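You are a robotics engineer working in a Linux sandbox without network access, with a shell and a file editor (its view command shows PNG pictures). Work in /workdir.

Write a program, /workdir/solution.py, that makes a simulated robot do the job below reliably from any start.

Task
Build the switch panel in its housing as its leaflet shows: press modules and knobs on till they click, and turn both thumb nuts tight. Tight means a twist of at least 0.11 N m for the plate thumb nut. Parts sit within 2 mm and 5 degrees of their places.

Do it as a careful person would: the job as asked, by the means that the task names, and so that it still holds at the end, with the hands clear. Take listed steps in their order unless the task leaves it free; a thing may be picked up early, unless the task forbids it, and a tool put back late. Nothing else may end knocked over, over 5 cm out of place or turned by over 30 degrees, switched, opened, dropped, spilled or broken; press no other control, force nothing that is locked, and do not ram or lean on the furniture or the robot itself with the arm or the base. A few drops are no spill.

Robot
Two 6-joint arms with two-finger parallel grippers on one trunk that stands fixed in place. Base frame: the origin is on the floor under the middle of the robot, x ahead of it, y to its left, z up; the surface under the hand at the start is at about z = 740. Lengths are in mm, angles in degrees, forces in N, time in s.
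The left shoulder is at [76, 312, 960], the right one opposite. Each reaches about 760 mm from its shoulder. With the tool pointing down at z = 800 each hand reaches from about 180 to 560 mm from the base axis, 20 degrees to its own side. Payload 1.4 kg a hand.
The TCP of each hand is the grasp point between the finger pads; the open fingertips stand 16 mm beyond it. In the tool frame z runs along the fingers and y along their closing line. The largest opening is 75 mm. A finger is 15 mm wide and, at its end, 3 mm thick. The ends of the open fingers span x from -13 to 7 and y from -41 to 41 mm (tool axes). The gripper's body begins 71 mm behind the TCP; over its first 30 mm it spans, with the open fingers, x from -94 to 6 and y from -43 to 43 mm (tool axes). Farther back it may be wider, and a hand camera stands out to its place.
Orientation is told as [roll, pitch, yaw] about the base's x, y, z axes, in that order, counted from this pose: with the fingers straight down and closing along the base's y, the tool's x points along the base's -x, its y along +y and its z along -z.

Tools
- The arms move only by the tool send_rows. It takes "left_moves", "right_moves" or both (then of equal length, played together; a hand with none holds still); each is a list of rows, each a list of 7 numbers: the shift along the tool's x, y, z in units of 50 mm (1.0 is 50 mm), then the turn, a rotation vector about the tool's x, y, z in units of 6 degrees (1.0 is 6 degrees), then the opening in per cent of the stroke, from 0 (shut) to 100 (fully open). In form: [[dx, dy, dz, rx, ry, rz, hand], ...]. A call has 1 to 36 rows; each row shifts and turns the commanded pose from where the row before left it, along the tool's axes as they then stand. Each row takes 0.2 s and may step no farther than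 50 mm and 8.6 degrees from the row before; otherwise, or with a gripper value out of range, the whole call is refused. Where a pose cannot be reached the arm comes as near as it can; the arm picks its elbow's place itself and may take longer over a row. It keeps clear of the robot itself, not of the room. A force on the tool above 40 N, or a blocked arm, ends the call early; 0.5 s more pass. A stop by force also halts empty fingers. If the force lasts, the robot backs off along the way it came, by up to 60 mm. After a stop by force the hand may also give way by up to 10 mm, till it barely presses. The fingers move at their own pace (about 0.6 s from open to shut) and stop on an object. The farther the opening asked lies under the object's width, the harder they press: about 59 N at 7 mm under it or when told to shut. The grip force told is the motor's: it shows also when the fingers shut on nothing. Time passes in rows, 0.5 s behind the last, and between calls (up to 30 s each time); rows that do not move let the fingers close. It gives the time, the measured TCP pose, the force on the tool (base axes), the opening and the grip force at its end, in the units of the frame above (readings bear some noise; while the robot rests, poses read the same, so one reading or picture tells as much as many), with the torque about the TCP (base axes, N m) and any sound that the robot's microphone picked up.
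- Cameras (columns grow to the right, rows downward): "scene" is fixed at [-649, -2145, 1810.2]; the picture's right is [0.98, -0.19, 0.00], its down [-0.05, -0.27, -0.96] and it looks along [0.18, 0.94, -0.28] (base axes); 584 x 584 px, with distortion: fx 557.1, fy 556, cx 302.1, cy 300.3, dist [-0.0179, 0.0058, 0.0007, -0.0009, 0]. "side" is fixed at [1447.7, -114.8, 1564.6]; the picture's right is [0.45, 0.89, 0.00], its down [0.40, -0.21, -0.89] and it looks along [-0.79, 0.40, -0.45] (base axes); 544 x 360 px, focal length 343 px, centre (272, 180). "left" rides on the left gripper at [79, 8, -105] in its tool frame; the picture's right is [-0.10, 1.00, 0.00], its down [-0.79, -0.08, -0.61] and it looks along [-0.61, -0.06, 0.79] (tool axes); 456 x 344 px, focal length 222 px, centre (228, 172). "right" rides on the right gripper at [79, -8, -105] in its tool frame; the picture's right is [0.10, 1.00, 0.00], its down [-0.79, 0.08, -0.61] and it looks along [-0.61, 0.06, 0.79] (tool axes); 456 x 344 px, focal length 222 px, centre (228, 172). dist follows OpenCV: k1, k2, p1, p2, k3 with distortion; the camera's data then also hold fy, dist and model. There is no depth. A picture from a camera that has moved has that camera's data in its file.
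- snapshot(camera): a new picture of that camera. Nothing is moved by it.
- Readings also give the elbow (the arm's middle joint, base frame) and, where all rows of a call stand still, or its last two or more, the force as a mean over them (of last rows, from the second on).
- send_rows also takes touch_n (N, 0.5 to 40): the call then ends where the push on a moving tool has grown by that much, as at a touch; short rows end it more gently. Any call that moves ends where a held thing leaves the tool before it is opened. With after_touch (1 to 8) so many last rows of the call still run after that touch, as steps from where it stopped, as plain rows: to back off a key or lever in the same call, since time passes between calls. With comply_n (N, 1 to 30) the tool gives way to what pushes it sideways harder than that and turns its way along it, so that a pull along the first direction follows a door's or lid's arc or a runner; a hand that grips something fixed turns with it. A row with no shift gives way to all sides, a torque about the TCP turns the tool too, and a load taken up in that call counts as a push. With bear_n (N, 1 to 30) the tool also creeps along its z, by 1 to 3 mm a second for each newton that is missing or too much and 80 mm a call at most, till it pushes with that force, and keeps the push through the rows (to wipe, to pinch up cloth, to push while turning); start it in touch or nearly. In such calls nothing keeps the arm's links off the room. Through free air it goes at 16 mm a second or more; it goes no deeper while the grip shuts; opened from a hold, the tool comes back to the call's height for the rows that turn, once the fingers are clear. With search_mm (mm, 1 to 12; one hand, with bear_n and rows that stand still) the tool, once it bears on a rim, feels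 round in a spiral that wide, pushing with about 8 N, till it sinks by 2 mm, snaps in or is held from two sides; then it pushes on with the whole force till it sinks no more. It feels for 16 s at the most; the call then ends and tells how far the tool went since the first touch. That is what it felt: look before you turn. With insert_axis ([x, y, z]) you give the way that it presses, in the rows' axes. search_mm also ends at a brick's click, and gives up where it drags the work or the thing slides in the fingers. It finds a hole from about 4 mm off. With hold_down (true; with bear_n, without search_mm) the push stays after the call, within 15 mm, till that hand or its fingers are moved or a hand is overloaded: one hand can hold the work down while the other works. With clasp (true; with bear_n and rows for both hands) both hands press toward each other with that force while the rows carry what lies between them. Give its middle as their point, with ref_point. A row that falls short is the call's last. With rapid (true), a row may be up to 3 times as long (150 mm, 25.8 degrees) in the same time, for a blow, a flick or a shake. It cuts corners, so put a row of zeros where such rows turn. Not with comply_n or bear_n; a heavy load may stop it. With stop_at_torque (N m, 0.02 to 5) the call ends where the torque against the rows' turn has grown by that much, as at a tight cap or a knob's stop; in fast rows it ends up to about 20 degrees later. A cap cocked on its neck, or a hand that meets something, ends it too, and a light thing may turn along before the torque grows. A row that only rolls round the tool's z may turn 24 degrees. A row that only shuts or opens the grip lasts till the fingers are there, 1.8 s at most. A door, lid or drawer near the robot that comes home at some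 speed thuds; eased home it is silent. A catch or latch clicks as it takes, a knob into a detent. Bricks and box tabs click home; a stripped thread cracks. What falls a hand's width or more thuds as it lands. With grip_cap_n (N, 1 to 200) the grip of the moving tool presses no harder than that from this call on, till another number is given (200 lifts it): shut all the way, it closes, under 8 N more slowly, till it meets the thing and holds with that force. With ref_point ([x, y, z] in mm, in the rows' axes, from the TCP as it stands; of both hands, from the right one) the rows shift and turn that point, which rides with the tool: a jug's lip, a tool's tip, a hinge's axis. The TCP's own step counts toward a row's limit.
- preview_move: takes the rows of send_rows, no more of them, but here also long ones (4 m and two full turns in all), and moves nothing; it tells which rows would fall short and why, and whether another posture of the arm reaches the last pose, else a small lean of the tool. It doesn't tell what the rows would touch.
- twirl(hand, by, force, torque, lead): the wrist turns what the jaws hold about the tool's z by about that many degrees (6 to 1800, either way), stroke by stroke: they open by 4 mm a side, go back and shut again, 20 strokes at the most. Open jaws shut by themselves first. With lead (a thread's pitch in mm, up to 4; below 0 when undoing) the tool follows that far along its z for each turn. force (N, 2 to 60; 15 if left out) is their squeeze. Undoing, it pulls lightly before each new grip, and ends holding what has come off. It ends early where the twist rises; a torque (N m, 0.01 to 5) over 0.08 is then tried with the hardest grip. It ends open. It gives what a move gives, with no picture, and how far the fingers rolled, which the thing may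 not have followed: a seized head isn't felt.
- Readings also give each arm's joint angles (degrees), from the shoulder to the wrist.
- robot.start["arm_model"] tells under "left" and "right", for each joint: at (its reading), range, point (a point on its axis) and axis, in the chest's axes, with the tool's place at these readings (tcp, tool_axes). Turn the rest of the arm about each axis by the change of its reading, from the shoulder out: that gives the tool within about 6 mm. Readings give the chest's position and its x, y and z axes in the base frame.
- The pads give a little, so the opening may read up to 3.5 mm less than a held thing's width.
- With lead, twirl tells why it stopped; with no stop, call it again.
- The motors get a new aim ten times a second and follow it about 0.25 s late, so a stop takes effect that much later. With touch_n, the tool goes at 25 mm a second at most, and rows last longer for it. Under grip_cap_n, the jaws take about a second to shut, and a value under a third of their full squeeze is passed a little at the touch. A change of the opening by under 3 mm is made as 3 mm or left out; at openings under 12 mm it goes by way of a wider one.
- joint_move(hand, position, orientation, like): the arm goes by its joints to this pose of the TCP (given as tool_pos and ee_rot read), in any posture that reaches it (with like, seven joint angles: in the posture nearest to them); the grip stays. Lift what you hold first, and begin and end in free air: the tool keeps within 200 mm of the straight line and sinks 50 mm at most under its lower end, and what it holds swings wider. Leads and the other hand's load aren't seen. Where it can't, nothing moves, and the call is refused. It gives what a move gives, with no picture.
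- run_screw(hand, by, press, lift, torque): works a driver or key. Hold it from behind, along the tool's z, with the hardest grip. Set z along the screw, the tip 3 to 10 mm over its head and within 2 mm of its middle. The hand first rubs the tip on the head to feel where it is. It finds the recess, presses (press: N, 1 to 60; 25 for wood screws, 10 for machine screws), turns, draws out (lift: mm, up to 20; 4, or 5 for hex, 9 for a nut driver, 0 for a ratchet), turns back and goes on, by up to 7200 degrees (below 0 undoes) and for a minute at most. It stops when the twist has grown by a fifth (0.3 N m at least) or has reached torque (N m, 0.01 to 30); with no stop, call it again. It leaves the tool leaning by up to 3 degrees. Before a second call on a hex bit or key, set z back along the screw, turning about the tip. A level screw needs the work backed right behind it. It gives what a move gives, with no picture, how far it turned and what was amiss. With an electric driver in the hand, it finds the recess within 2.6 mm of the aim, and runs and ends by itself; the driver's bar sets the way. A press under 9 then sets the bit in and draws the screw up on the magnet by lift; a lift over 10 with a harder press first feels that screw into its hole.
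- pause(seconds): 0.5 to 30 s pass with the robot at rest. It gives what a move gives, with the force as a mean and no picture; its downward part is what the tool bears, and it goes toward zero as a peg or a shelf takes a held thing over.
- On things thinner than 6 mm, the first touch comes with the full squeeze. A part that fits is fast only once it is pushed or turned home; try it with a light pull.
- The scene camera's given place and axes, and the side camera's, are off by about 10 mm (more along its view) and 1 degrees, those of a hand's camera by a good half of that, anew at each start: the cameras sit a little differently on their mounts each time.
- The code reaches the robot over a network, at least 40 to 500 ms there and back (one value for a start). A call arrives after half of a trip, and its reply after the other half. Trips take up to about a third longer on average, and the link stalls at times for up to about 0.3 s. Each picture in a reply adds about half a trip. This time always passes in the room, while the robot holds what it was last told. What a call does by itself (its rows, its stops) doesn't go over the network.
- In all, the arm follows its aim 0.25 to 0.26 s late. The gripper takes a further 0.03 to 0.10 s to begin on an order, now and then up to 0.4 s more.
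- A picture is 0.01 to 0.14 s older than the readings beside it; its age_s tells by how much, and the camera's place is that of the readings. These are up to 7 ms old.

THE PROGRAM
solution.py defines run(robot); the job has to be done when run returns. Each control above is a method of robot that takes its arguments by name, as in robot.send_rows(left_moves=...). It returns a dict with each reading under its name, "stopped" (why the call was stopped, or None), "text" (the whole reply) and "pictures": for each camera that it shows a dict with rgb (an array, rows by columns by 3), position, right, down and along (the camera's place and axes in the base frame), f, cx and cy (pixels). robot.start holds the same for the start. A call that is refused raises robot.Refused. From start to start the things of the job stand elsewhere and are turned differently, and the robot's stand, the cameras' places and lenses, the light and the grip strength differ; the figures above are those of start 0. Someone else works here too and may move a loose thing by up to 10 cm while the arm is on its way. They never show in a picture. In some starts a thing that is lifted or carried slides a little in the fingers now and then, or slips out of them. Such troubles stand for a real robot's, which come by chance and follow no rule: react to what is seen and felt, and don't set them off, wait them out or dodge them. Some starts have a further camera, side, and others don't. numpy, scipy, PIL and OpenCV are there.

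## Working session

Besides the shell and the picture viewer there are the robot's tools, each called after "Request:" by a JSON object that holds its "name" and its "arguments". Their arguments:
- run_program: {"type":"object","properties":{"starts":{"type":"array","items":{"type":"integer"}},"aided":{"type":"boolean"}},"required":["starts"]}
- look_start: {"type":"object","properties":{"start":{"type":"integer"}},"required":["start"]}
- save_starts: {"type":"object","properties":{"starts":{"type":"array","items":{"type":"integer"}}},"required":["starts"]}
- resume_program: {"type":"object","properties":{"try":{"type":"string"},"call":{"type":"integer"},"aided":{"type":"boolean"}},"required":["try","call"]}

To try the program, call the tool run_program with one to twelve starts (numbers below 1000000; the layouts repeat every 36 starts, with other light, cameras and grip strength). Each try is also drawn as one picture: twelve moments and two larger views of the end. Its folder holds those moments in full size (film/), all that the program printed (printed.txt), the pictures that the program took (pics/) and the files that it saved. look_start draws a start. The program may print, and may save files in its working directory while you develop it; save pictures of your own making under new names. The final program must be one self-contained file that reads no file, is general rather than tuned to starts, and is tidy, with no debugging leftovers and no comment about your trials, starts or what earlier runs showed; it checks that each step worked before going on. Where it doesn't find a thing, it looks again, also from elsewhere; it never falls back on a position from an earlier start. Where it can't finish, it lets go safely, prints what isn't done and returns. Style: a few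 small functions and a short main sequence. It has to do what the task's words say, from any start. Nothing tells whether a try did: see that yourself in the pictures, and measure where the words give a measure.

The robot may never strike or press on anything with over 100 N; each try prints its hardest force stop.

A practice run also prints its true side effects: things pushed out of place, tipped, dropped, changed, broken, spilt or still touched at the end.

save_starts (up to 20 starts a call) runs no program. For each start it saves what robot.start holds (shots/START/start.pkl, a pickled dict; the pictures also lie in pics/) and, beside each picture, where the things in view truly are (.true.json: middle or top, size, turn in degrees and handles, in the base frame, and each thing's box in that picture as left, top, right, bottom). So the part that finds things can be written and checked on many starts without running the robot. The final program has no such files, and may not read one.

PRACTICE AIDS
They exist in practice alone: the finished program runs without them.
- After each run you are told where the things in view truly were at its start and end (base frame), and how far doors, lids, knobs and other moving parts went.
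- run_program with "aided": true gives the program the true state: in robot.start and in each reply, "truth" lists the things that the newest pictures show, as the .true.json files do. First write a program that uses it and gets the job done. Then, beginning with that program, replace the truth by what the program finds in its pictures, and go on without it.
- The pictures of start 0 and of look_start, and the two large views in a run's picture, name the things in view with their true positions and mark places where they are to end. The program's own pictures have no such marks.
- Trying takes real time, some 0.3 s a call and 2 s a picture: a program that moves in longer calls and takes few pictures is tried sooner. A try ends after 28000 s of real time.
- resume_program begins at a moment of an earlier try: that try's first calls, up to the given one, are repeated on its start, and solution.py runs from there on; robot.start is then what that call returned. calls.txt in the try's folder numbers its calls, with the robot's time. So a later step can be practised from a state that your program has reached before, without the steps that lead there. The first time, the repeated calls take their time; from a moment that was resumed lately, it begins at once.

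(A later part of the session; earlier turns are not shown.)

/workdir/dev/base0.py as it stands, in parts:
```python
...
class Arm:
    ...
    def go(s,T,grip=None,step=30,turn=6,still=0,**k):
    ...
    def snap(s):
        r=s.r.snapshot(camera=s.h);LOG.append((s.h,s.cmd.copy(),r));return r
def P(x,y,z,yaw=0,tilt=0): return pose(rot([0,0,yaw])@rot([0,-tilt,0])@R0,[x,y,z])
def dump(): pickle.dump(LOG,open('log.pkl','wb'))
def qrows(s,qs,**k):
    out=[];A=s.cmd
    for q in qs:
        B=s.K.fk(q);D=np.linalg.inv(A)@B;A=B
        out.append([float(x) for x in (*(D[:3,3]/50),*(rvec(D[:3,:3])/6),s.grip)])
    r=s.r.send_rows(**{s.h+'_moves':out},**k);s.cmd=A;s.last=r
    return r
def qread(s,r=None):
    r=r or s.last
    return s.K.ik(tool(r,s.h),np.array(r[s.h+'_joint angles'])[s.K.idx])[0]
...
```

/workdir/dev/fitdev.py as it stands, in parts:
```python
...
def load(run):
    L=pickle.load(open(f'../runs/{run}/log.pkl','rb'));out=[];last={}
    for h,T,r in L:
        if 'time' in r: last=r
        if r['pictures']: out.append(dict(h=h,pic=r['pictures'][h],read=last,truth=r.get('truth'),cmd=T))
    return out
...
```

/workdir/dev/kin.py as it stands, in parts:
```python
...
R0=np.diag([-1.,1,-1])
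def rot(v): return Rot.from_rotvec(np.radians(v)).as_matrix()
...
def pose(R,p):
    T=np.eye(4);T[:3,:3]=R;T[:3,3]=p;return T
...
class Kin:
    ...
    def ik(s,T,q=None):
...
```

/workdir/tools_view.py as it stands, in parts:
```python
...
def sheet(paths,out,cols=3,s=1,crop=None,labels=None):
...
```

```bash
cd /workdir; ls runs/007_start0/pics | head -60; cat dev/an3.py dev/an5.py | head -80; python3 -c "
import json
print(json.dumps(json.load(open('start0/pics/000_side.true.json')) if 0 else json.load(open('shots/0/pics/000_side.true.json')))[:5000])"; ls shots/0 shots/0/pics
```

```text
000_left.json
000_left.png
000_right.json
000_right.png
000_scene.json
000_scene.png
000_side.json
000_side.png
006_left.json
006_left.png
008_left.json
008_left.png
011_left.json
011_left.png
013_left.json
013_left.png
018_right.json
018_right.png
020_right.json
020_right.png
022_right.json
022_right.png
025_right.json
025_right.png
030_left.json
030_left.png
032_left.json
032_left.png
034_left.json
034_left.png
036_left.json
036_left.png
039_left.json
039_left.png
041_left.json
041_left.png
043_left.json
043_left.png
046_left.json
046_left.png
050_left.json
050_left.png
052_left.json
052_left.png
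055_left.json
055_left.png
057_left.json
057_left.png
060_left.json
060_left.png
062_left.json
062_left.png
065_left.json
065_left.png
067_left.json
067_left.png
069_left.json
069_left.png
072_left.json
072_left.png
from fitdev import *
import sys;sys.path.insert(0,'..');from tools_view import sheet
D=load('007_start0')
masks={h:fingermask(D,h) for h in('left','right')}
def slots(p): return np.vstack([rect(x*p[0]+0,y*p[1],p[2],p[3],0,1) for x in(-1,1) for y in(-1,0,1)])
def rectify(d,z,c,half=130,s=2):
    g=np.mgrid[-half:half:1/s,-half:half:1/s][::-1]
    X=np.c_[c[0]-g[1].ravel(),c[1]-g[0].ravel(),np.full(g[0].size,z)]
    u=proj(tf(inv(campose(d['pic'])),X)).reshape(*g[0].shape,2)
    return cv2.remap(d['pic']['rgb'][:,:,::-1].copy(),np.float32(u[...,0]),np.float32(u[...,1]),cv2.INTER_LINEAR)
if __name__=='__main__':
    ims=[rectify(D[i],778,(590,10),110) for i in (8,9,10,13,15,35,37,29)]
    sheet(ims,'../v/a.png',4)
    cv2.imwrite('../v/b.png',np.hstack([masks['left'],masks['right']]).astype(np.uint8)*255)
from an3 import *
def plane(img,T,o,ex,ey,w,h,s=8,grid=5):
    # picture of a plane (object frame); ex right, ey up
    a,b=np.meshgrid((np.arange(w*s)+.5)/s-w/2,h/2-(np.arange(h*s)+.5)/s)
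    X=np.array(o)+a.reshape(-1,1)*np.array(ex)+b.reshape(-1,1)*np.array(ey)
    u=proj(tf(T,X)).reshape(*a.shape,2)
    im=cv2.remap(img[:,:,::-1].copy(),np.float32(u[...,0]),np.float32(u[...,1]),cv2.INTER_CUBIC)
    for x in np.arange(-(w//2//grid)*grid,w/2,grid):
        for y in np.arange(-(h//2//grid)*grid,h/2,grid):
            cv2.circle(im,(int((x+w/2)*s),int((h/2-y)*s)),1 if x or y else 3,(255,255,0) if x and y else (0,0,255),-1)
    return im
def facing(img,T,o,w,h,s=8,grid=5):
    c=inv(T)[:3,3]-o;ex=np.array([-c[1],c[0],0]);ex/=np.linalg.norm(ex)
    return plane(img,T,o,ex,[0,0,1],w,h,s,grid)
if __name__=='__main__':
    idx,Ts=pickle.load(open('h7.pkl','rb'));H=dict(zip(idx,Ts))
    idx,Ts=pickle.load(open('p7.pkl','rb'));Pl=dict(zip(idx,Ts))
    I=lambda i:D[i]['pic']['rgb']
    ims=[facing(I(i),H[i],np.array([0,y,10.]),24,32,12) for i,y in[(13,61),(13,-61),(11,61),(11,-61),(37,-61),(36,-61)]]
    top=np.hstack(ims)
    ims=[plane(I(27),Pl[27],[-4.5,0,5],[0,-1,0],[0,0,1],96,24,9),plane(I(26),Pl[26],[-4.5,0,5],[0,-1,0],[0,0,1],96,24,9)]
    mid=np.hstack(ims)
    ims=[plane(I(29),Pl[29],[0,0,13],[0,-1,0],[1,0,0],96,24,9),plane(I(28),Pl[28],[0,0,13],[0,-1,0],[1,0,0],96,24,9)]
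    low=np.hstack(ims)
    ims=[plane(I(i),Pl[i],[0,y,0],[0,-1,0],[1,0,0],24,24,12) for i,y in[(27,61),(27,-61),(28,61),(28,-61),(29,-61),(30,61)]]
    l2=np.hstack(ims)
    l3=np.hstack([plane(I(37),H[37],[0,-75,-15],[1,0,0],[0,0,1],172,70,5),plane(I(15),H[15],[0,0,0],[1,0,0],[0,1,0],172,70,5)]);l3=cv2.resize(l3,(1728,350))
    cv2.imwrite('../v/a.png',np.vstack([top,mid,low,l2,l3]))
{"time_s": 0.0, "things": [{"name": "brass cover plate", "centre": [590.0, -185.0, 760.0], "size": [150.0, 150.0, 16.0], "yaw": -90.0, "tilt": 0, "foot_top_z": [752.0, 768.0], "box": [88, 288, 143, 322]}, {"name": "black dimmer module", "centre": [630.0, 231.0, 764.0], "size": [27.0, 48.0, 49.0], "yaw": -81.0, "tilt": 0, "foot_top_z": [740.0, 789.0], "box": [249, 272, 258, 283]}, {"name": "white switch module", "centre": [404.0, 245.0, 760.0], "size": [27.0, 48.0, 41.0], "yaw": -94.0, "tilt": 0, "foot_top_z": [740.0, 781.0], "box": [225, 231, 235, 244]}, {"name": "blue dimmer module", "centre": [402.0, 132.0, 764.0], "size": [27.0, 48.0, 49.0], "yaw": -121.0, "tilt": 0, "foot_top_z": [740.0, 789.0], "box": [197, 239, 207, 253]}, {"name": "red switch module", "centre": [545.0, 242.0, 760.0], "size": [27.0, 48.0, 41.0], "yaw": -122.0, "tilt": 0, "foot_top_z": [740.0, 781.0], "box": [239, 252, 248, 266]}, {"name": "yellow dimmer module", "centre": [505.0, 175.0, 764.0], "size": [27.0, 48.0, 49.0], "yaw": -99.0, "tilt": 0, "foot_top_z": [740.0, 789.0], "box": [217, 251, 227, 266]}, {"name": "green switch module", "centre": [471.0, 237.0, 760.0], "size": [27.0, 48.0, 41.0], "yaw": -83.0, "tilt": 0, "foot_top_z": [740.0, 781.0], "box": [228, 241, 241, 255]}, {"name": "plate thumb nut", "centre": [415.0, -9.0, 755.0], "size": [19.0, 19.0, 14.0], "yaw": -91.0, "tilt": 0, "foot_top_z": [748.0, 762.0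]}, {"name": "plate thumb nut", "centre": [425.0, -58.0, 755.0], "size": [19.0, 19.0, 14.0], "yaw": -94.0, "tilt": 0, "foot_top_z": [748.0, 762.0], "box": [148, 262, 154, 268]}, {"name": "black dimmer knob", "centre": [425.0, -110.0, 756.0], "size": [24.0, 24.0, 17.0], "yaw": -90.0, "tilt": 0, "foot_top_z": [748.0, 765.0], "box": [131, 266, 139, 274]}, {"name": "blue dimmer knob", "centre": [425.0, -162.0, 756.0], "size": [24.0, 24.0, 17.0], "yaw": -90.0, "tilt": 0, "foot_top_z": [748.0, 765.0], "box": [115, 271, 123, 279]}, {"name": "yellow dimmer knob", "centre": [425.0, -214.0, 756.0], "size": [24.0, 24.0, 17.0], "yaw": -90.0, "tilt": 0, "foot_top_z": [748.0, 765.0], "box": [98, 276, 107, 285]}, {"name": "water pipe leaflet", "centre": [420.0, 696.0, 873.0], "size": [420.0, 193.0, 265.0], "yaw": 180.0, "tilt": 0, "foot_top_z": [740.0, 1005.0], "box": [285, 145, 377, 247]}]}
shots/0:
pics
start.pkl

shots/0/pics:
000_left.json
000_left.png
000_left.true.json
000_right.json
000_right.png
000_right.true.json
000_scene.json
000_scene.png
000_scene.true.json
000_side.json
000_side.png
000_side.true.json
```

View /workdir/start0/pics/000_side.png

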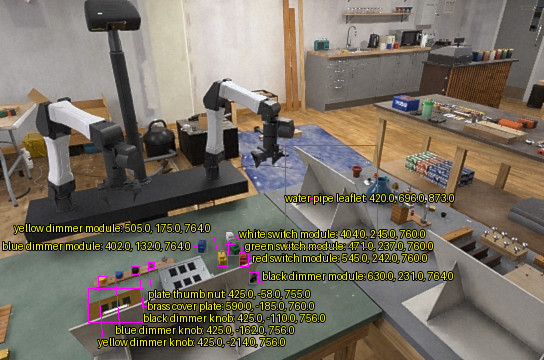

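```bash
cd /workdir/dev; cat > vv.py <<'E'
from fitdev import *
import sys;sys.path.insert(0,'..');from tools_view import sheet
D=load('007_start0')
ii=[8,9,11,13,14,16,18,21,26,31,34,35]
sheet([cv2.rotate(D[i]['pic']['rgb'][:,:,::-1].copy(),cv2.ROTATE_180) for i in ii],'../v/a.png',4,labels=ii)
E
python3 vv.py
```

```text
(no output)
```

View /workdir/v/a.png

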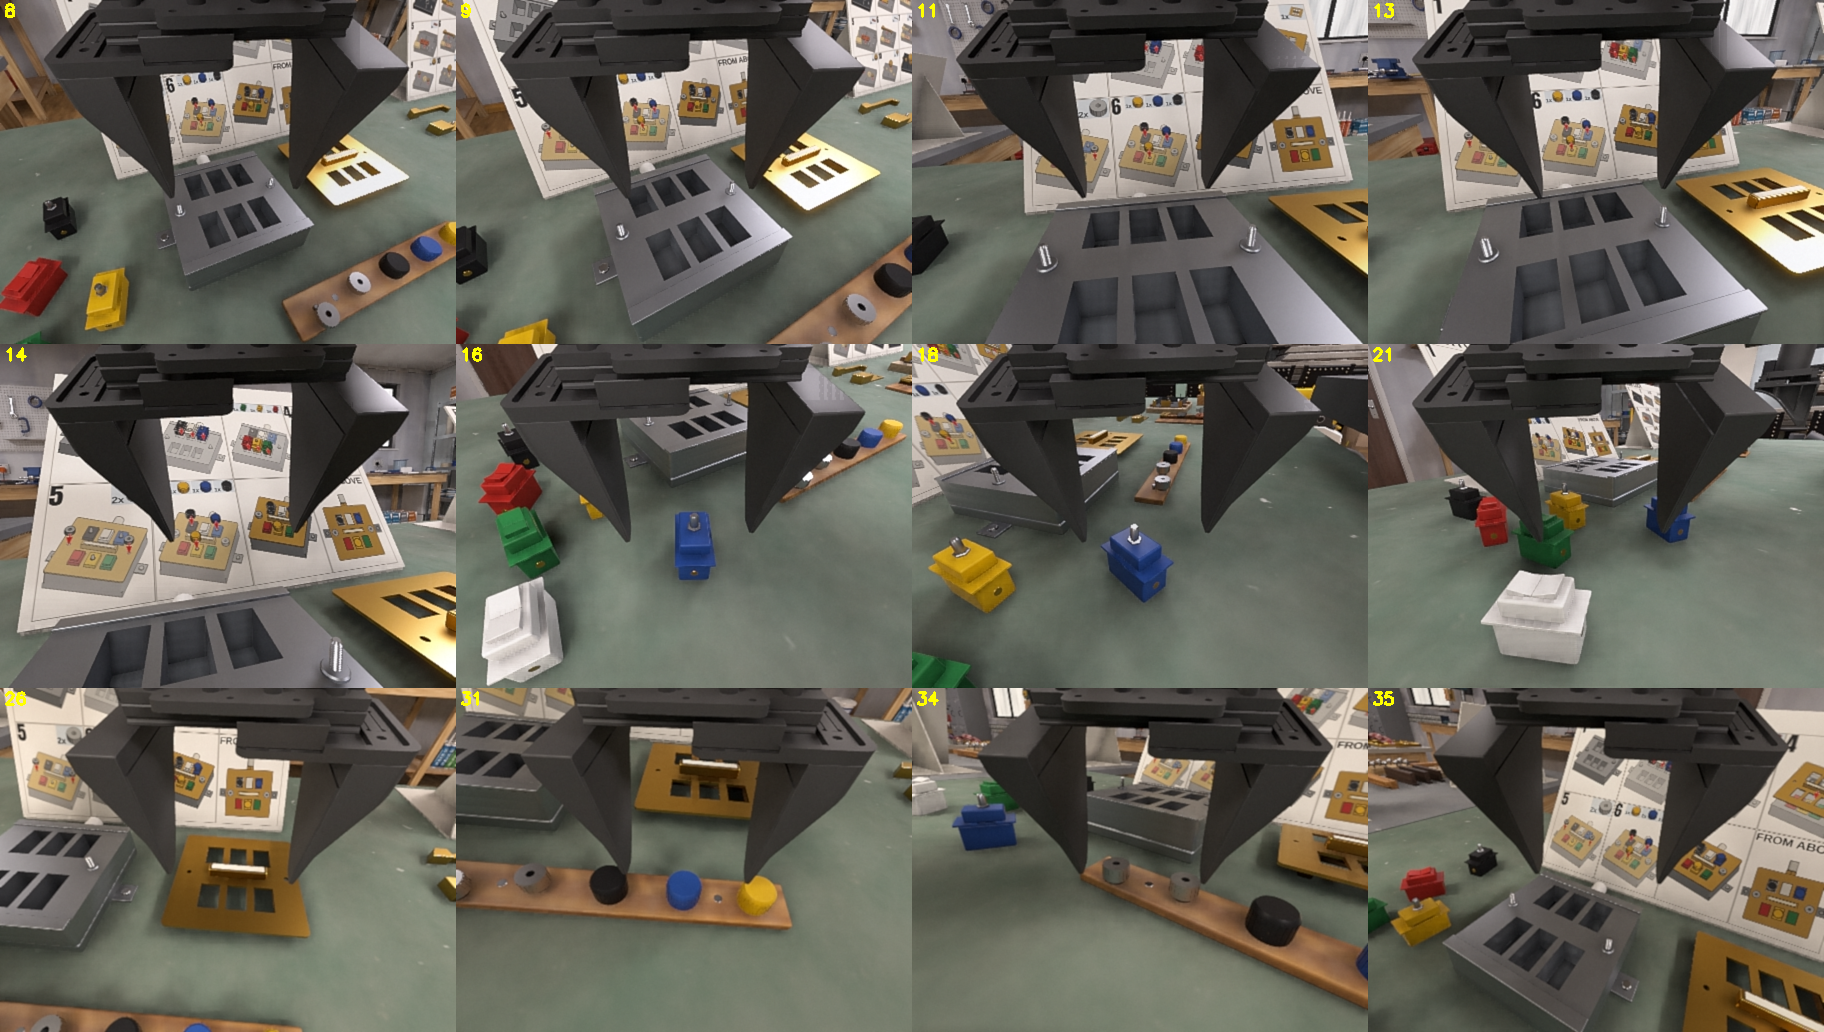

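```bash
cd /workdir/dev; cat e2.py e3.py; head -c 3500 ../runs/005_start0/printed.txt; python3 - <<'E'
import pickle,numpy as np
st=pickle.load(open('../shots/0/start.pkl','rb'))
for k,v in st['arm_model']['left'].items(): print(k,np.round(v,2).tolist())
print(st['text'][-600:])
E
```

```text
def run(robot):
    L=Arm(robot,'left')
    try:
        L.go(P(330,300,960,0,0))
        T=P(520,100,900,-10,35)
        r=L.go(T)
        print(robot.preview_move(left_moves=[[0,0,0,0,0,0,100]])['text'])
        print(robot.preview_move(left_moves=[[0,0,8,0,0,0,100]])['text'])
        for i in range(3): L.go(T)
        r=robot.pause(seconds=3);LOG.append(('left',T,r));print(r['text'])
        q0,e=L.K.ik(T)
        for j in range(6):
            for d in [1,2,3,4,5,4,3,2,1,0,-1,-2,-3,-4,-5,-4,-3,-2,-1,0]:
                q=q0.copy();q[j]+=d*(0.5 if j<3 else 1)
                L.go(L.K.fk(q),still=2)
    finally: dump()
def run(robot):
    L=Arm(robot,'left');rng=np.random.default_rng(0)
    try:
        L.go(P(330,300,960,0,0))
        T=P(540,100,900,-10,35)
        r=L.go(T)
        q0,e=L.K.ik(T)
        D=np.array([0.35,1.3,0.85,0.85,0.7,0.65])*[1,1,1,-1,1,1]
        def dith(a0,a1,n,hold=1):
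            return [q0+D*a*(-1)**i for i,a in enumerate(np.linspace(a0,a1,n)) for _ in range(hold)]+[q0]
        modes={'none':[q0],'a2.5_n12':dith(2.5,0.8,12),'a2_n8h2':dith(2,.7,8,2),'a2.5_n24':dith(2.5,0.8,24),'a1.6_n16h2':dith(1.6,.7,16,2),'a3_n6':dith(3,1,6),'a1.6_n12':dith(1.6,.8,12)}
        for name,seq in modes.items():
            E=[];C=[]
            for t in range(8):
                d=rng.choice([-1,1],6)*2.2
                L.qrows([q0+d/2,q0+d,q0+d,q0+d/2,q0])
                r=L.qrows(seq,rapid=True)
                E.append(L.qread()-q0);C.append(tool(r,'left')[:3,3]-T[:3,3])
            print('##',name,'mean',np.mean(E,0),'sd',np.std(E,0),'cart',np.mean(C,0),np.std(C,0))
        T=P(560,370,790,0,35)
        L.go(P(560,370,900,0,35),grip=0);L.go(T)
        for z in range(770,690,-6):
            r=L.go(P(560,370,z,0,35),still=3)
            print('##',z,r['left_tool_pos'],r['left_wrist_force'],r['left_moment'],L.K.ik(L.cmd,L.qread())[0]-L.qread())
            if r['left_wrist_force'][2]>22:break
        L.go(P(500,370,900,0,35))
    finally: dump()
left t 2.0 cmd [330. 300. 960.] err [-7.4  0.6 -1.2] [-0.09  0.6  -1.1 ] F [-6.3, 0.9, -2.7] None []
left t 5.0 cmd [520. 100. 900.] err [-6.3  3.8 -0.2] [ 0.15  1.29 -0.46] F [-7.6, 4.6, -2.4] None []
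every row is in reach
left hand would fall short: row 1 (row 1: the arm is stretched; short by 165.0 mm and 0.0 degrees; no clear posture reaches the last pose from here)
left t 6.2 cmd [520. 100. 900.] err [-5.4  3.5  0.6] [ 0.01  1.01 -0.51] F [-6.9, 3.9, -0.3] None []
left t 7.0 cmd [520. 100. 900.] err [-5.4  3.5  0.6] [ 0.01  1.01 -0.51] F [-6.7, 4.3, -0.7] None []
left t 7.9 cmd [520. 100. 900.] err [-5.3  3.4  0.7] [-0.    0.91 -0.51] F [-6.7, 4.1, -0.6] None []
time: 11.6
left_tool_pos: [515.0, 103.3, 900.8]
left_ee_rot: [-0.2, -34.1, -10.4]
left_wrist_force: [-5.1, 3.9, 0.1]
left_mean force: [-6.37, 3.5, -0.68]
left_moment: [-0.01, 0.12, -0.06]
left_grip_width: 75.0
left_finger_force: 0.1
left_joint angles: [25.0, 30.8, 0.0, 87.1, 28.8, 97.9, 12.2]
left_elbow: [201.1, 234.0, 1187.0]
right_tool_pos: [314.8, -107.2, 977.2]
right_ee_rot: [0.0, -0.2, 0.7]
right_wrist_force: [-0.5, -0.3, -0.1]
right_mean force: [0.02, 0.16, 0.0]
right_moment: [-0.01, 0.02, 0.02]
right_grip_width: 75.0
right_finger_force: 0.0
right_joint angles: [33.0, 18.3, 0.0, 83.8, 77.7, 90.1, 32.2]
right_elbow: [146.0, -243.9, 1211.1]
chest position: [-0.1, 0.1, 959.9]
chest axes: [[1.0, 0.0, 0.0], [0.0, 1.0, 0.0], [0.0, 0.0, 1.0]]
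left t 12.9 cmd [518.24  95.99 900.  ] err [-1.44  4.01  2.2 ] [-0.38  0.17 -0.29] F [0.2, 0.6, 1.0] None []
left t 14.2 cmd [516.44  92.   900.  ] err [-1.34  3.4   2.1 ] [-0.22  0.15 -0.27] F [-4.3, 3.9, 0.0] None []
left t 15.5 cmd [514.6   88.03 900.  ] err [-1.6   2.57  2.  ] [-0.3   0.16 -0.23] F [-4.2, 2.9, -0.6] None []
left t 16.7 cmd [512.74  84.07 900.  ] err [-1.34  2.93  2.2 ] [-0.22  0.15 -0.17] F [-4.9, 2.1, -0.9] None []
left t 18.0 cmd [510.83  80.13 900.  ] err [-0.23  4.47  2.4 ] [-0.24  0.05  0.03] F [-5.2, 3.2, -0.1] None []
left t 19.3 cmd [512.74  84.07 900.  ] err [-1.64  2.23  2.3 ] [-0.24  0.05 -0.27] F [-4.7, 2.6, 0.4] None []
left t 20.6 cmd [514.6   88.03 900.  ] err [-2.8  -0.53  2.2 ] [-0.24  0.05 -0.67] F [-4.3, 1.1, -0.8] None []
left t 21.9 cmd [516.44  92.   900.  ] err [-2.54 -0.2   2.2 ] [-0.24  0.05 -0.57] F [-3.6, 1.4, 0.7] None []
left t 23.1 cmd [518.24  95.99 900.  ] err [-2.84 -0.69  2.1 ] [-0.16  0.03 -0.61] F [-3.5, 0.8, 0.2] None []
left t 24.4 cmd [520. 100. 900.] err [-3.  -1.3  2.1] [-0.16  0.03 -0.61] F [-2.6, -0.6, 0.2] None []
left t 25.7 cmd [521.73 104.02 900.  ] err [-2.83 -0.52  2.  ] [-0.16  0.03 -0.61] F [-3.7, 1.2, 1.0] None []
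left t 27.0 cmd [523.42 108.06 900.  ] err [-2.92 -1.36  2.1 ] [-0.16  0.03 -0.71] F [-5.2, 1.6, -1.1] None []
left t 28.3 cmd [525.08 112.11 900.  ] err [-2.88 -1.31  2.1 ] [-0.16  0.03 -0.61] F [-4.3, 1.6, 0.6] None []
left t 29.6 cmd [526.7  116.18 900.  ] err [-2.8  -0.88  2.2 ] [-0.16  0.02 -0.61] F [-2.9, 0.4, 1.1] None []
left t 30.9 cmd [528.29 120.25 900.  ] err [-2.99 -1.85  2.2 ] [-0.16  0.02 -0.71] F [-2.6, 0.7, 1.3] None []
left t 32.2 cmd [526.7  116.18 900.  ] err [-2.    0.42  2.1 ] [-0.24  0.03 -0.37] F [-4.2, 1.7, -0.9] None []
left t 33.5 cmd [525.08 112.11 900.  ] err [-0.78  3.59  2.1 ] [-0.24  0.04  0.03] F [-2.2, 2.1, 0.4] None []
left t 34.8 cmd [523.42 108.06 900.  ] err [-0.02  4.94  2.1 ] [-0.24  0.04  0.13] F [-1.8, 2.6, 0.6] None []
left t 36.0 cmd [521.73 104.02 900.  ] err [-0.53  3.78  1.9 ] [-0.24  0.04  0.03] F [-1.1, 0.9at [-35.48, 5.44, 0.0, 100.24, 74.2, 90.44, -34.82]
range [[-148.0, 173.0], [-88.0, 118.0], [0.0, 0.0], [2.0, 175.0], [-88.0, 88.0], [2.0, 178.0], [-118.0, 118.0]]
point [[60.0, 300.0, -40.9], [76.3, 311.6, 0.0], [76.3, 311.6, 0.0], [96.7, 326.1, 262.8], [301.9, 472.5, 254.4], [334.2, 495.5, 180.5], [302.0, 472.8, 145.1]]
axis [[0.0, 0.0, -1.0], [-0.58, 0.81, 0.0], [0.0, 0.0, 0.0], [-0.58, 0.81, 0.0], [-0.58, 0.81, 0.0], [0.81, 0.58, 0.0], [0.0, -0.01, 1.0]]Traceback (most recent call last):
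  File "<stdin>", line 3, in <module>
    return _wrapfunc(a, 'round', decimals=decimals, out=out)
    return _wrapit(obj, method, *args, **kwds)
    result = getattr(arr, method)(*args, **kwds)
numpy._core._exceptions._UFuncOutputCastingError: Cannot cast ufunc 'multiply' output from dtype('float64') to dtype('bool') with casting rule 'same_kind'
```

```bash
cd /workdir/dev; cat > e5.py <<'E'
def run(robot):
    L=Arm(robot,'left');rng=np.random.default_rng(0);OUT=[]
    try:
        L.go(P(330,300,960,0,0))
        T=P(560,100,880,-10,35)
        r=L.go(T)
        q0,e=L.K.ik(T)
        D=np.array([0.35,1.3,0.7,0.85,0.7,0.65]);C=np.zeros(6)
        # edges from slow moves
        E=[]
        for s in (1,-1,1,-1):
            qs=[q0+s*np.ones(6)*a for a in np.linspace(-3 if E else 0,3,8)]
            r=L.qrows(qs);E.append(qs[-1]-L.qread());print(s,E[-1])
        C=np.mean(E[1:3],0)*.5+np.mean(E[2:4],0)*.5;print('C',C)
        for mode,n in (('p1',90),('p2',50)):
            for t in range(n):
                q=L.qread();u=q+C
                a=D*rng.uniform(0.8,2.4 if mode=='p1' else 1.8,6)*np.where(rng.random(6)<0.5+np.clip((q0-q)/3,-.45,.45),1,-1)*(rng.random(6)<0.6)
                L.qrows([u+a]*(1 if mode=='p1' else 2)+[u],rapid=True)
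                OUT.append((mode,q,a,L.qread()))
        for t in range(30):
            s=np.array([1,1,-1,-1,1,1]) if t<15 else np.array([-1,1,1,-1,1,-1])
            off=rng.uniform(-.3,.3,6)*(t%15>4)
            b=q0+off
            L.qrows([b-s*(D+1.5),b-s*(D+1.5)]+[b+s*(D+a) for a in (-1.5,-1,-.6,-.3,0)],rapid=True)
            OUT.append(('uni',b,s,L.qread()))
    finally: pickle.dump(OUT,open('log.pkl','wb'))
E
cat kin.py base0.py e5.py > ../solution.py
```

```text
(no output)
```

Request:
{"name": "run_program", "arguments": {"starts": [0,41]}}

```text
start 0: the program ran to its end; ended at 240 s after 176 calls; force stops 0; side effects: none; picture: runs/008_start0/film.png
truly, at the start (base frame, mm): brass cover plate middle [590.0, -185.0, 760.0], turned -90.0 degrees; black dimmer module middle [630.0, 231.0, 764.0], turned -81.0 degrees; white switch module middle [404.0, 245.0, 760.0], turned -94.0 degrees; blue dimmer module middle [402.0, 132.0, 764.0], turned -121.0 degrees; red switch module middle [545.0, 242.0, 760.0], turned -122.0 degrees; yellow dimmer module middle [505.0, 175.0, 764.0], turned -99.0 degrees; green switch module middle [471.0, 237.0, 760.0], turned -83.0 degrees; plate thumb nut middle [415.0, -9.0, 755.0], turned -91.0 degrees; plate thumb nut middle [425.0, -58.0, 755.0], turned -94.0 degrees; black dimmer knob middle [425.0, -110.0, 756.0], turned -90.0 degrees; blue dimmer knob middle [425.0, -162.0, 756.0], turned -90.0 degrees; yellow dimmer knob middle [425.0, -214.0, 756.0], turned -90.0 degrees; water pipe leaflet middle [420.0, 696.0, 873.0], turned 180.0 degrees
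truly, at the end (base frame, mm): brass cover plate middle [590.0, -185.0, 760.0], turned -90.0 degrees; black dimmer module middle [630.0, 231.0, 764.0], turned -81.0 degrees; white switch module middle [404.0, 245.0, 760.0], turned -94.0 degrees; blue dimmer module middle [402.0, 132.0, 764.0], turned -121.0 degrees; red switch module middle [545.0, 242.0, 760.0], turned -122.0 degrees; yellow dimmer module middle [505.0, 175.0, 764.0], turned -99.0 degrees; green switch module middle [471.0, 237.0, 760.0], turned -83.0 degrees; plate thumb nut middle [415.0, -9.0, 755.0], turned -91.0 degrees; plate thumb nut middle [425.0, -58.0, 755.0], turned -94.0 degrees; black dimmer knob middle [425.0, -110.0, 756.0], turned -90.0 degrees; blue dimmer knob middle [425.0, -162.0, 756.0], turned -90.0 degrees; yellow dimmer knob middle [425.0, -214.0, 756.0], turned -90.0 degrees; switch panel leaflet middle [795.0, -42.0, 873.0], turned -88.0 degrees
left t 2.0 cmd [330. 300. 960.] err [-7.   1.2 -0.8] [-0.09  0.8  -1.3 ] F [-6.3, 0.9, -2.7] None []
left t 4.9 cmd [560. 100. 880.] err [-9.1  4.2 -2.3] [-0.02  1.73 -0.62] F [-9.2, 4.8, -2.6] None []
1 [0.37 1.31 0.41 0.72 0.59 0.5 ]
-1 [-0.27 -1.47 -1.43 -0.73 -0.77 -0.86]
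1 [0.45 1.27 0.23 0.93 0.99 0.66]
-1 [-0.22 -2.01 -0.15 -1.17 -0.78 -0.78]
C [ 0.1  -0.23 -0.28 -0.01  0.11 -0.08]

start 41: the program ran to its end; ended at 260 s after 176 calls; force stops 0; side effects: none; picture: runs/008_start41/film.png
truly, at the start (base frame, mm): brass cover plate middle [590.0, -185.0, 760.0], turned -90.0 degrees; black dimmer module middle [658.0, 226.0, 764.0], turned -73.0 degrees; white switch module middle [491.0, 348.0, 760.0], turned -70.0 degrees; blue dimmer module middle [362.0, 96.0, 764.0], turned -68.0 degrees; red switch module middle [632.0, 297.0, 760.0], turned -108.0 degrees; yellow dimmer module middle [545.0, 208.0, 764.0], turned -70.0 degrees; green switch module middle [466.0, 227.0, 760.0], turned -73.0 degrees; plate thumb nut middle [425.0, -6.0, 755.0], turned -90.0 degrees; plate thumb nut middle [426.0, -44.0, 755.0], turned -93.0 degrees; black dimmer knob middle [425.0, -110.0, 756.0], turned -90.0 degrees; blue dimmer knob middle [425.0, -162.0, 756.0], turned -90.0 degrees; yellow dimmer knob middle [426.0, -229.0, 756.0], turned -91.0 degrees; water pipe leaflet middle [420.0, 696.0, 873.0], turned 180.0 degrees
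truly, at the end (base frame, mm): brass cover plate middle [590.0, -185.0, 760.0], turned -90.0 degrees; black dimmer module middle [658.0, 226.0, 764.0], turned -73.0 degrees; white switch module middle [491.0, 348.0, 760.0], turned -70.0 degrees; blue dimmer module middle [362.0, 96.0, 764.0], turned -68.0 degrees; red switch module middle [632.0, 297.0, 760.0], turned -108.0 degrees; yellow dimmer module middle [545.0, 208.0, 764.0], turned -70.0 degrees; green switch module middle [466.0, 227.0, 760.0], turned -73.0 degrees; plate thumb nut middle [425.0, -6.0, 755.0], turned -90.0 degrees; plate thumb nut middle [426.0, -44.0, 755.0], turned -93.0 degrees; black dimmer knob middle [425.0, -110.0, 756.0], turned -90.0 degrees; blue dimmer knob middle [425.0, -162.0, 756.0], turned -90.0 degrees; yellow dimmer knob middle [426.0, -229.0, 756.0], turned -91.0 degrees; switch panel leaflet middle [808.0, -14.0, 873.0], turned -90.0 degrees
left t 2.1 cmd [330. 300. 960.] err [-7.1  2.4 -1.6] [ 0.01  0.7  -1.2 ] F [-6.4, 1.9, -2.2] None []
left t 5.1 cmd [560. 100. 880.] err [-7.4  2.2  2.4] [-0.22  1.56 -0.64] F [-8.5, 5.0, -1.4] None []
1 [0.31 1.3  0.75 0.46 0.9  0.54]
-1 [-0.37 -1.73 -0.18 -1.22 -0.78 -0.71]
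1 [0.28 1.48 0.34 0.72 0.98 0.7 ]
-1 [-0.41 -1.34 -1.1  -0.98 -0.67 -0.56]
C [-0.06 -0.03 -0.15 -0.19  0.13  0.03]
```

```bash
cd /workdir/dev; cat > an10.py <<'E'
import pickle,numpy as np,cv2
np.set_printoptions(precision=2,suppress=True,linewidth=190)
def scatter(sets,xr,yr,size=(300,260),title=''):
    im=np.full((size[1],size[0],3),255,np.uint8)
    f=lambda x,y:(int((x-xr[0])/(xr[1]-xr[0])*size[0]),int((yr[1]-y)/(yr[1]-yr[0])*size[1]))
    for g in np.arange(np.ceil(xr[0]),xr[1]): cv2.line(im,f(g,yr[0]),f(g,yr[1]),(0,0,0) if g==0 else (220,220,220))
    for g in np.arange(np.ceil(yr[0]*2)/2,yr[1],.5): cv2.line(im,f(xr[0],g),f(xr[1],g),(0,0,0) if g==0 else (220,220,220))
    for (X,Y),c in zip(sets,[(0,0,255),(255,0,0),(0,160,0)]):
        for x,y in zip(X,Y): cv2.circle(im,f(x,y),2,c,-1)
    cv2.putText(im,title,(3,14),0,.5,(0,0,0));return im
if __name__=='__main__':
  rows=[]
  for run in('008_start0','008_start41'):
    O=pickle.load(open(f'../runs/{run}/log.pkl','rb'));row=[]
    for j in range(6):
        sets=[]
        for m in('p1','p2'):
            A=np.array([(a[j],q2[j]-q[j]) for mm,q,a,q2 in O if mm==m]);sets.append(A.T)
        row.append(scatter(sets,(-3.3,3.3) if j==1 else (-2.2,2.2),(-1.6,1.6),title=f'j{j+1}'))
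    rows.append(np.hstack(row))
    U=np.array([q2-b for m,b,s,q2 in O if m=='uni'])
    print(U[:5],U[5:15].mean(0),U[5:15].std(0),U[15:20],U[20:].mean(0),U[20:].std(0),sep='\n')
  cv2.imwrite('../v/a.png',np.vstack(rows))
E
python3 an10.py
```

```text
[[-0.16 -0.36  1.21 -0.54  0.01 -0.01]
 [ 0.06  0.26  0.14  0.26  0.21  0.13]
 [ 0.01 -0.04  0.66 -0.01 -0.04  0.33]
 [ 0.1   0.4   0.03  0.21  0.1   0.25]
 [-0.08  0.41 -0.52  0.39 -0.13  0.22]]
[-0.02  0.27  0.01  0.21 -0.02  0.12]
[0.05 0.19 0.36 0.23 0.12 0.13]
[[ 0.1   0.5  -0.54  0.24 -0.02  0.19]
 [-0.21 -0.28  0.19  0.08 -0.05  0.07]
 [ 0.05 -0.04 -0.01 -0.03  0.12  0.28]
 [-0.08 -0.14  0.05  0.1   0.03  0.18]
 [-0.22  0.45 -0.58  0.52 -0.09  0.04]]
[-0.12  0.21 -0.25 -0.03 -0.01  0.13]
[0.09 0.2  0.36 0.27 0.1  0.09]
[[-0.26  0.02  0.38 -0.07 -0.42 -0.17]
 [-0.13 -0.18  0.69 -0.15 -0.29  0.03]
 [-0.08 -0.12  0.4  -0.28 -0.03  0.1 ]
 [-0.06  0.03  0.23  0.15 -0.01  0.  ]
 [-0.08  0.06  0.27  0.25 -0.21 -0.07]]
[-0.16 -0.02  0.4  -0.06 -0.28 -0.07]
[0.08 0.13 0.24 0.26 0.14 0.12]
[[-0.02 -0.17  0.41 -0.38 -0.19 -0.03]
 [ 0.03  0.28 -0.31  0.1  -0.14  0.11]
 [-0.05 -0.03  0.08  0.1  -0.33 -0.27]
 [ 0.12  0.26 -0.36  0.21  0.01  0.19]
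 [-0.08 -0.15  0.33 -0.23 -0.26 -0.24]]
[-0.02 -0.24  0.48 -0.32 -0.17 -0.03]
[0.07 0.27 0.48 0.39 0.09 0.12]
```

View /workdir/v/a.png

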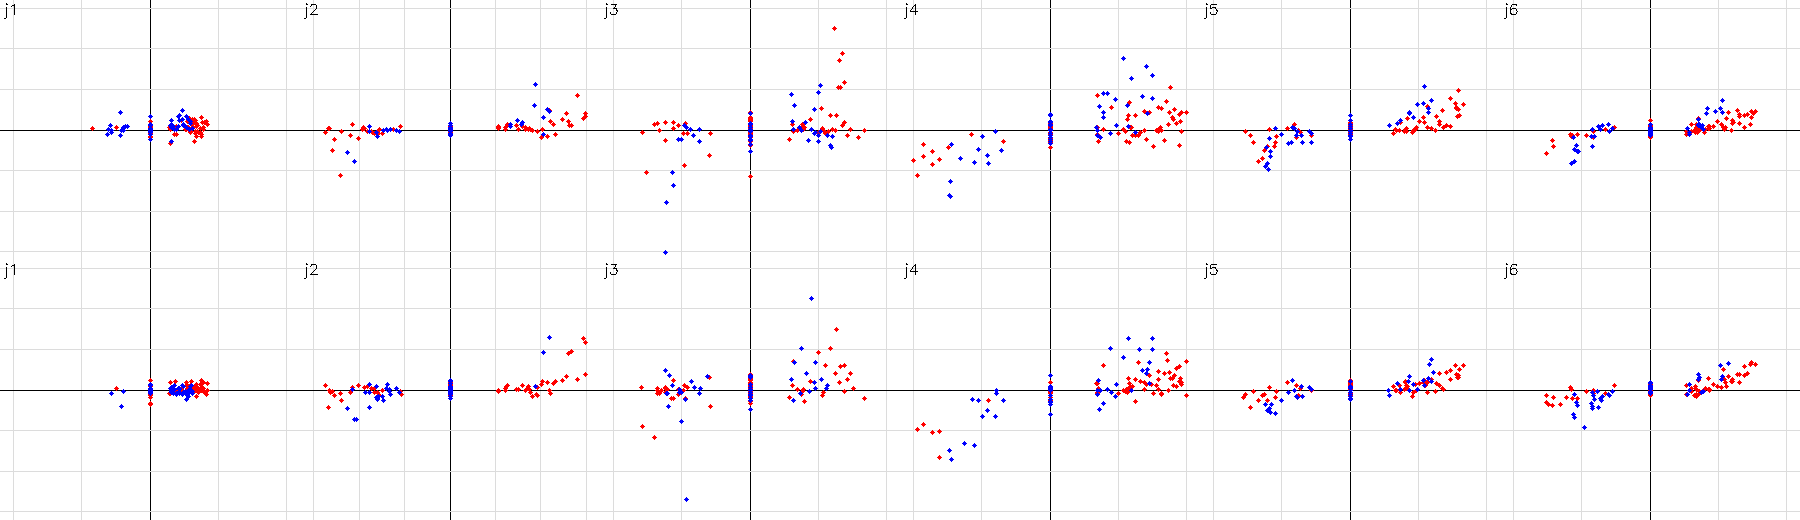

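```bash
cd /workdir/dev; cat > an11.py <<'E'
from fitdev import *
import sys;sys.path.insert(0,'..');from tools_view import sheet
import json,glob
st=pickle.load(open('../shots/0/start.pkl','rb'))
K={h:Kin(st,h) for h in('left','right')}
def P(x,y,z,yaw=0,tilt=0): return pose(rot([0,0,yaw])@rot([0,-tilt,0])@R0,[x,y,z])
def minlean(h,x,y,z,yaw,q3min=35):
    for t in range(-10,70,1):
        T=P(x,y,z,yaw,t);q,e=K[h].ik(T,K[h].ik(P(450,200 if h=='left' else -200,850,0,20))[0])
        if e<.1 and q[2]>q3min and np.all((q>K[h].rng[:,0]+3)&(q<K[h].rng[:,1]-3)): return t,q
    return None,None
if __name__=='__main__':
  for hx,hy in((560,20),(610,20),(610,70)):
    for dx,dy in((34,-31),(34,31),(-34,-31)):
        print(hx,hy,dx,dy,[minlean('left',hx+dx,hy+dy,z,0,m)[0] for m in(15,25,35,45) for z in(800,850)],minlean('left',hx+dx,hy+dy,850,0,30)[1])
  for h in K:
   for hx,hy in((560,20),(610,20),(610,70)):
    for dy in(60,-60):
        print(h,hx,hy+dy,[minlean(h,hx,hy+dy,803,yaw*(1 if h=='right' else -1),25)[0] for yaw in range(-60,121,15)])
  D=load('007_start0')
  sheet([cv2.rotate(D[i]['pic']['rgb'][:,:,::-1].copy(),cv2.ROTATE_180) for i in(-2,-1)],'../v/a.png',2,2)
E
python3 an11.py
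```

```text
560 20 34 -31 [35, 37, 36, 38, 37, 40, 40, 43] [ 33.85  68.08  33.43  44.57 110.53  27.54]
560 20 34 31 [26, 29, 27, 29, 29, 31, 31, 34] [ 26.97  67.24  32.02  53.51 103.12  23.8 ]
560 20 -34 -31 [20, 22, 20, 23, 22, 25, 25, 28] [ 35.33  66.    32.73  61.31 103.61  32.93]
610 20 34 -31 [47, 49, 48, 50, 50, 51, 53, 55] [ 32.66  72.26  30.92  31.72 114.43  22.4 ]
610 20 34 31 [38, 40, 39, 41, 40, 42, 43, 45] [ 26.09  70.24  30.44  41.35 106.78  20.29]
610 20 -34 -31 [31, 33, 32, 34, 33, 36, 36, 39] [ 34.24  67.35  33.24  49.35 108.84  29.15]
610 70 34 -31 [39, 42, 40, 42, 42, 44, 45, 47] [ 27.42  69.43  32.97  37.99 108.32  20.79]
610 70 34 31 [33, 35, 33, 35, 35, 37, 37, 40] [ 20.86  68.2   32.46  45.18 102.09  17.14]
610 70 -34 -31 [24, 26, 24, 27, 26, 29, 29, 31] [ 28.68  65.69  34.44  54.87 103.03  25.79]
left 560 80 [None, 25, 19, 17, 16, 16, 16, 16, 17, 18, 23, None, None]
left 560 -40 [None, None, 61, 40, 33, 30, 29, 29, 31, 35, 45, None, None]
left 610 80 [None, 59, 37, 30, 27, 26, 26, 28, 31, 38, 65, None, None]
left 610 -40 [None, None, None, 54, 45, 41, 39, 40, 43, 51, None, None, None]
left 610 130 [None, 38, 28, 24, 23, 22, 23, 24, 27, 33, None, None, None]
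left 610 10 [None, None, 57, 42, 36, 34, 33, 34, 37, 45, 66, None, None]
right 560 80 [None, None, None, 52, 41, 37, 35, 35, 37, 41, 53, None, None]
right 560 -40 [None, 51, 28, 23, 21, 20, 20, 20, 21, 24, 31, None, None]
right 610 80 [None, None, None, 67, 53, 47, 45, 46, 49, 57, None, None, None]
right 610 -40 [None, None, 47, 36, 32, 30, 30, 31, 34, 41, 65, None, None]
right 610 130 [None, None, None, None, 68, 58, 54, 54, 57, 67, None, None, None]
right 610 10 [None, None, 65, 46, 39, 36, 36, 36, 40, 47, 68, None, None]
```

View /workdir/v/a.png

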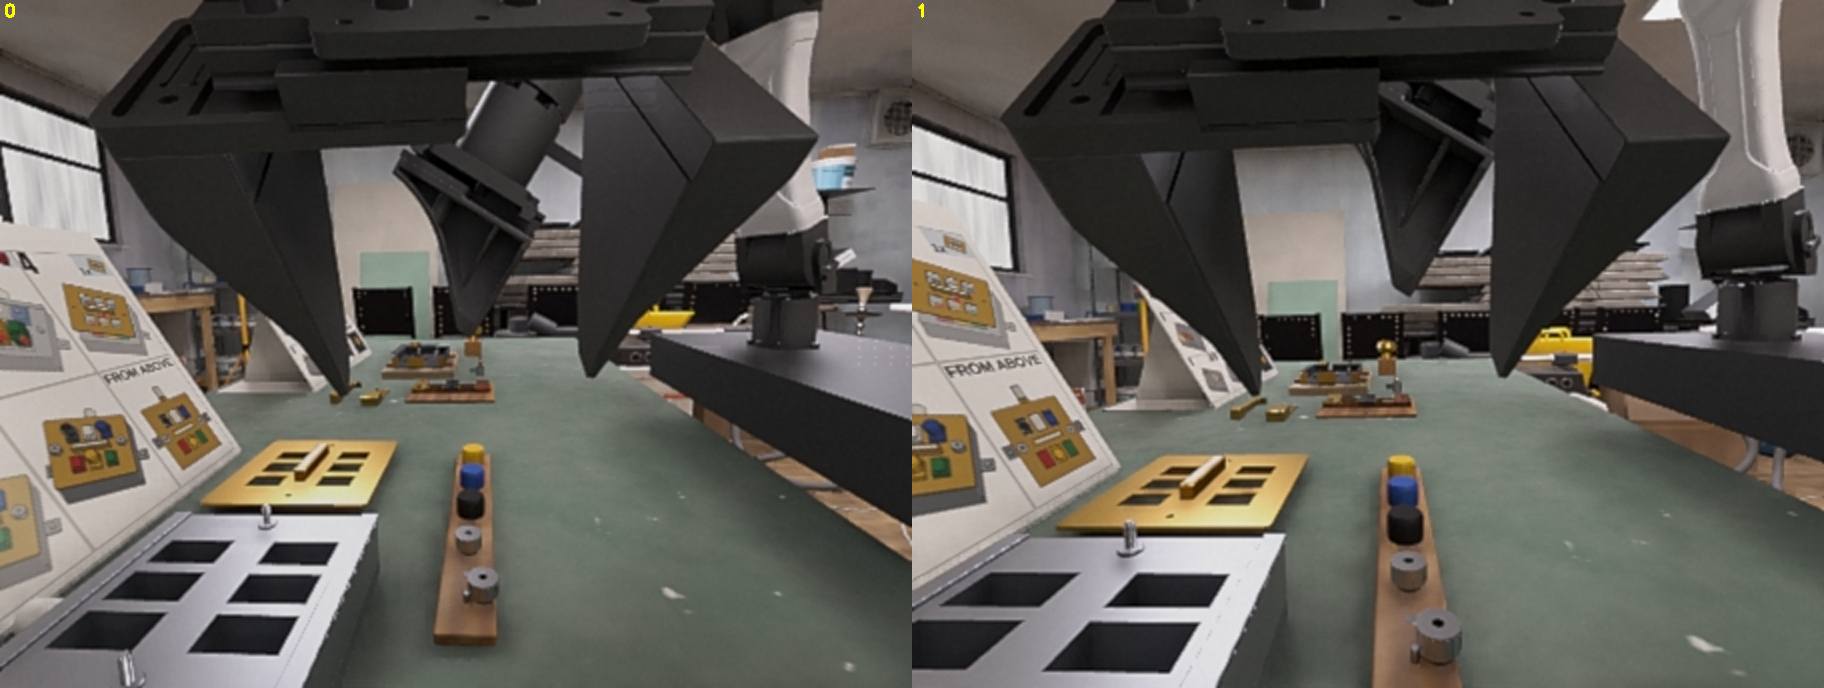

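```bash
cd /workdir/dev; python3 - <<'E'
import json,glob,collections
C=collections.defaultdict(list)
for s in range(36):
    T={}
    for f in glob.glob(f'../shots/{s}/pics/*.true.json'):
        for t in json.load(open(f))['things']: T[t['name']]=t
    p=T.get('brass cover plate');C[tuple(round(x/25)*25 for x in p['centre'][:2]) if p else None].append(s)
print(dict(C))
E
cat > e6.py <<'E'
def run(robot):
    R=Arm(robot,'right');L=Arm(robot,'left')
    try:
        R.go(P(330,-300,900,0,0),grip=0)
        for lean in (30,50,60,70,80):
            R.go(P(560,-370,880,0,lean));R.go(P(560,-370,835,0,lean))
            z0=None
            for z in range(825,700,-10):
                r=R.go(P(560,-370,z,0,lean),still=2)
                print('##',lean,z,r['right_tool_pos'],r['right_ee_rot'],r['right_wrist_force'],r['right_moment'])
                if r['right_tool_pos'][2]-z>26:break
            R.snap()
            R.go(P(560,-370,880,0,lean))
    finally: dump()
E
cat kin.py base0.py e6.py | sed "s/^        print(s.h,'t'.*$//" > ../solution.py
```

```text
{(600, -175): [0, 1, 2, 5, 6, 7, 8, 9, 10, 12, 13, 14, 15, 16, 18, 20, 21, 22, 23, 24, 26, 27, 28, 30, 31, 32, 33, 34, 35], (650, -175): [3], (600, -125): [4, 11, 17, 19], (650, -125): [25, 29]}
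```

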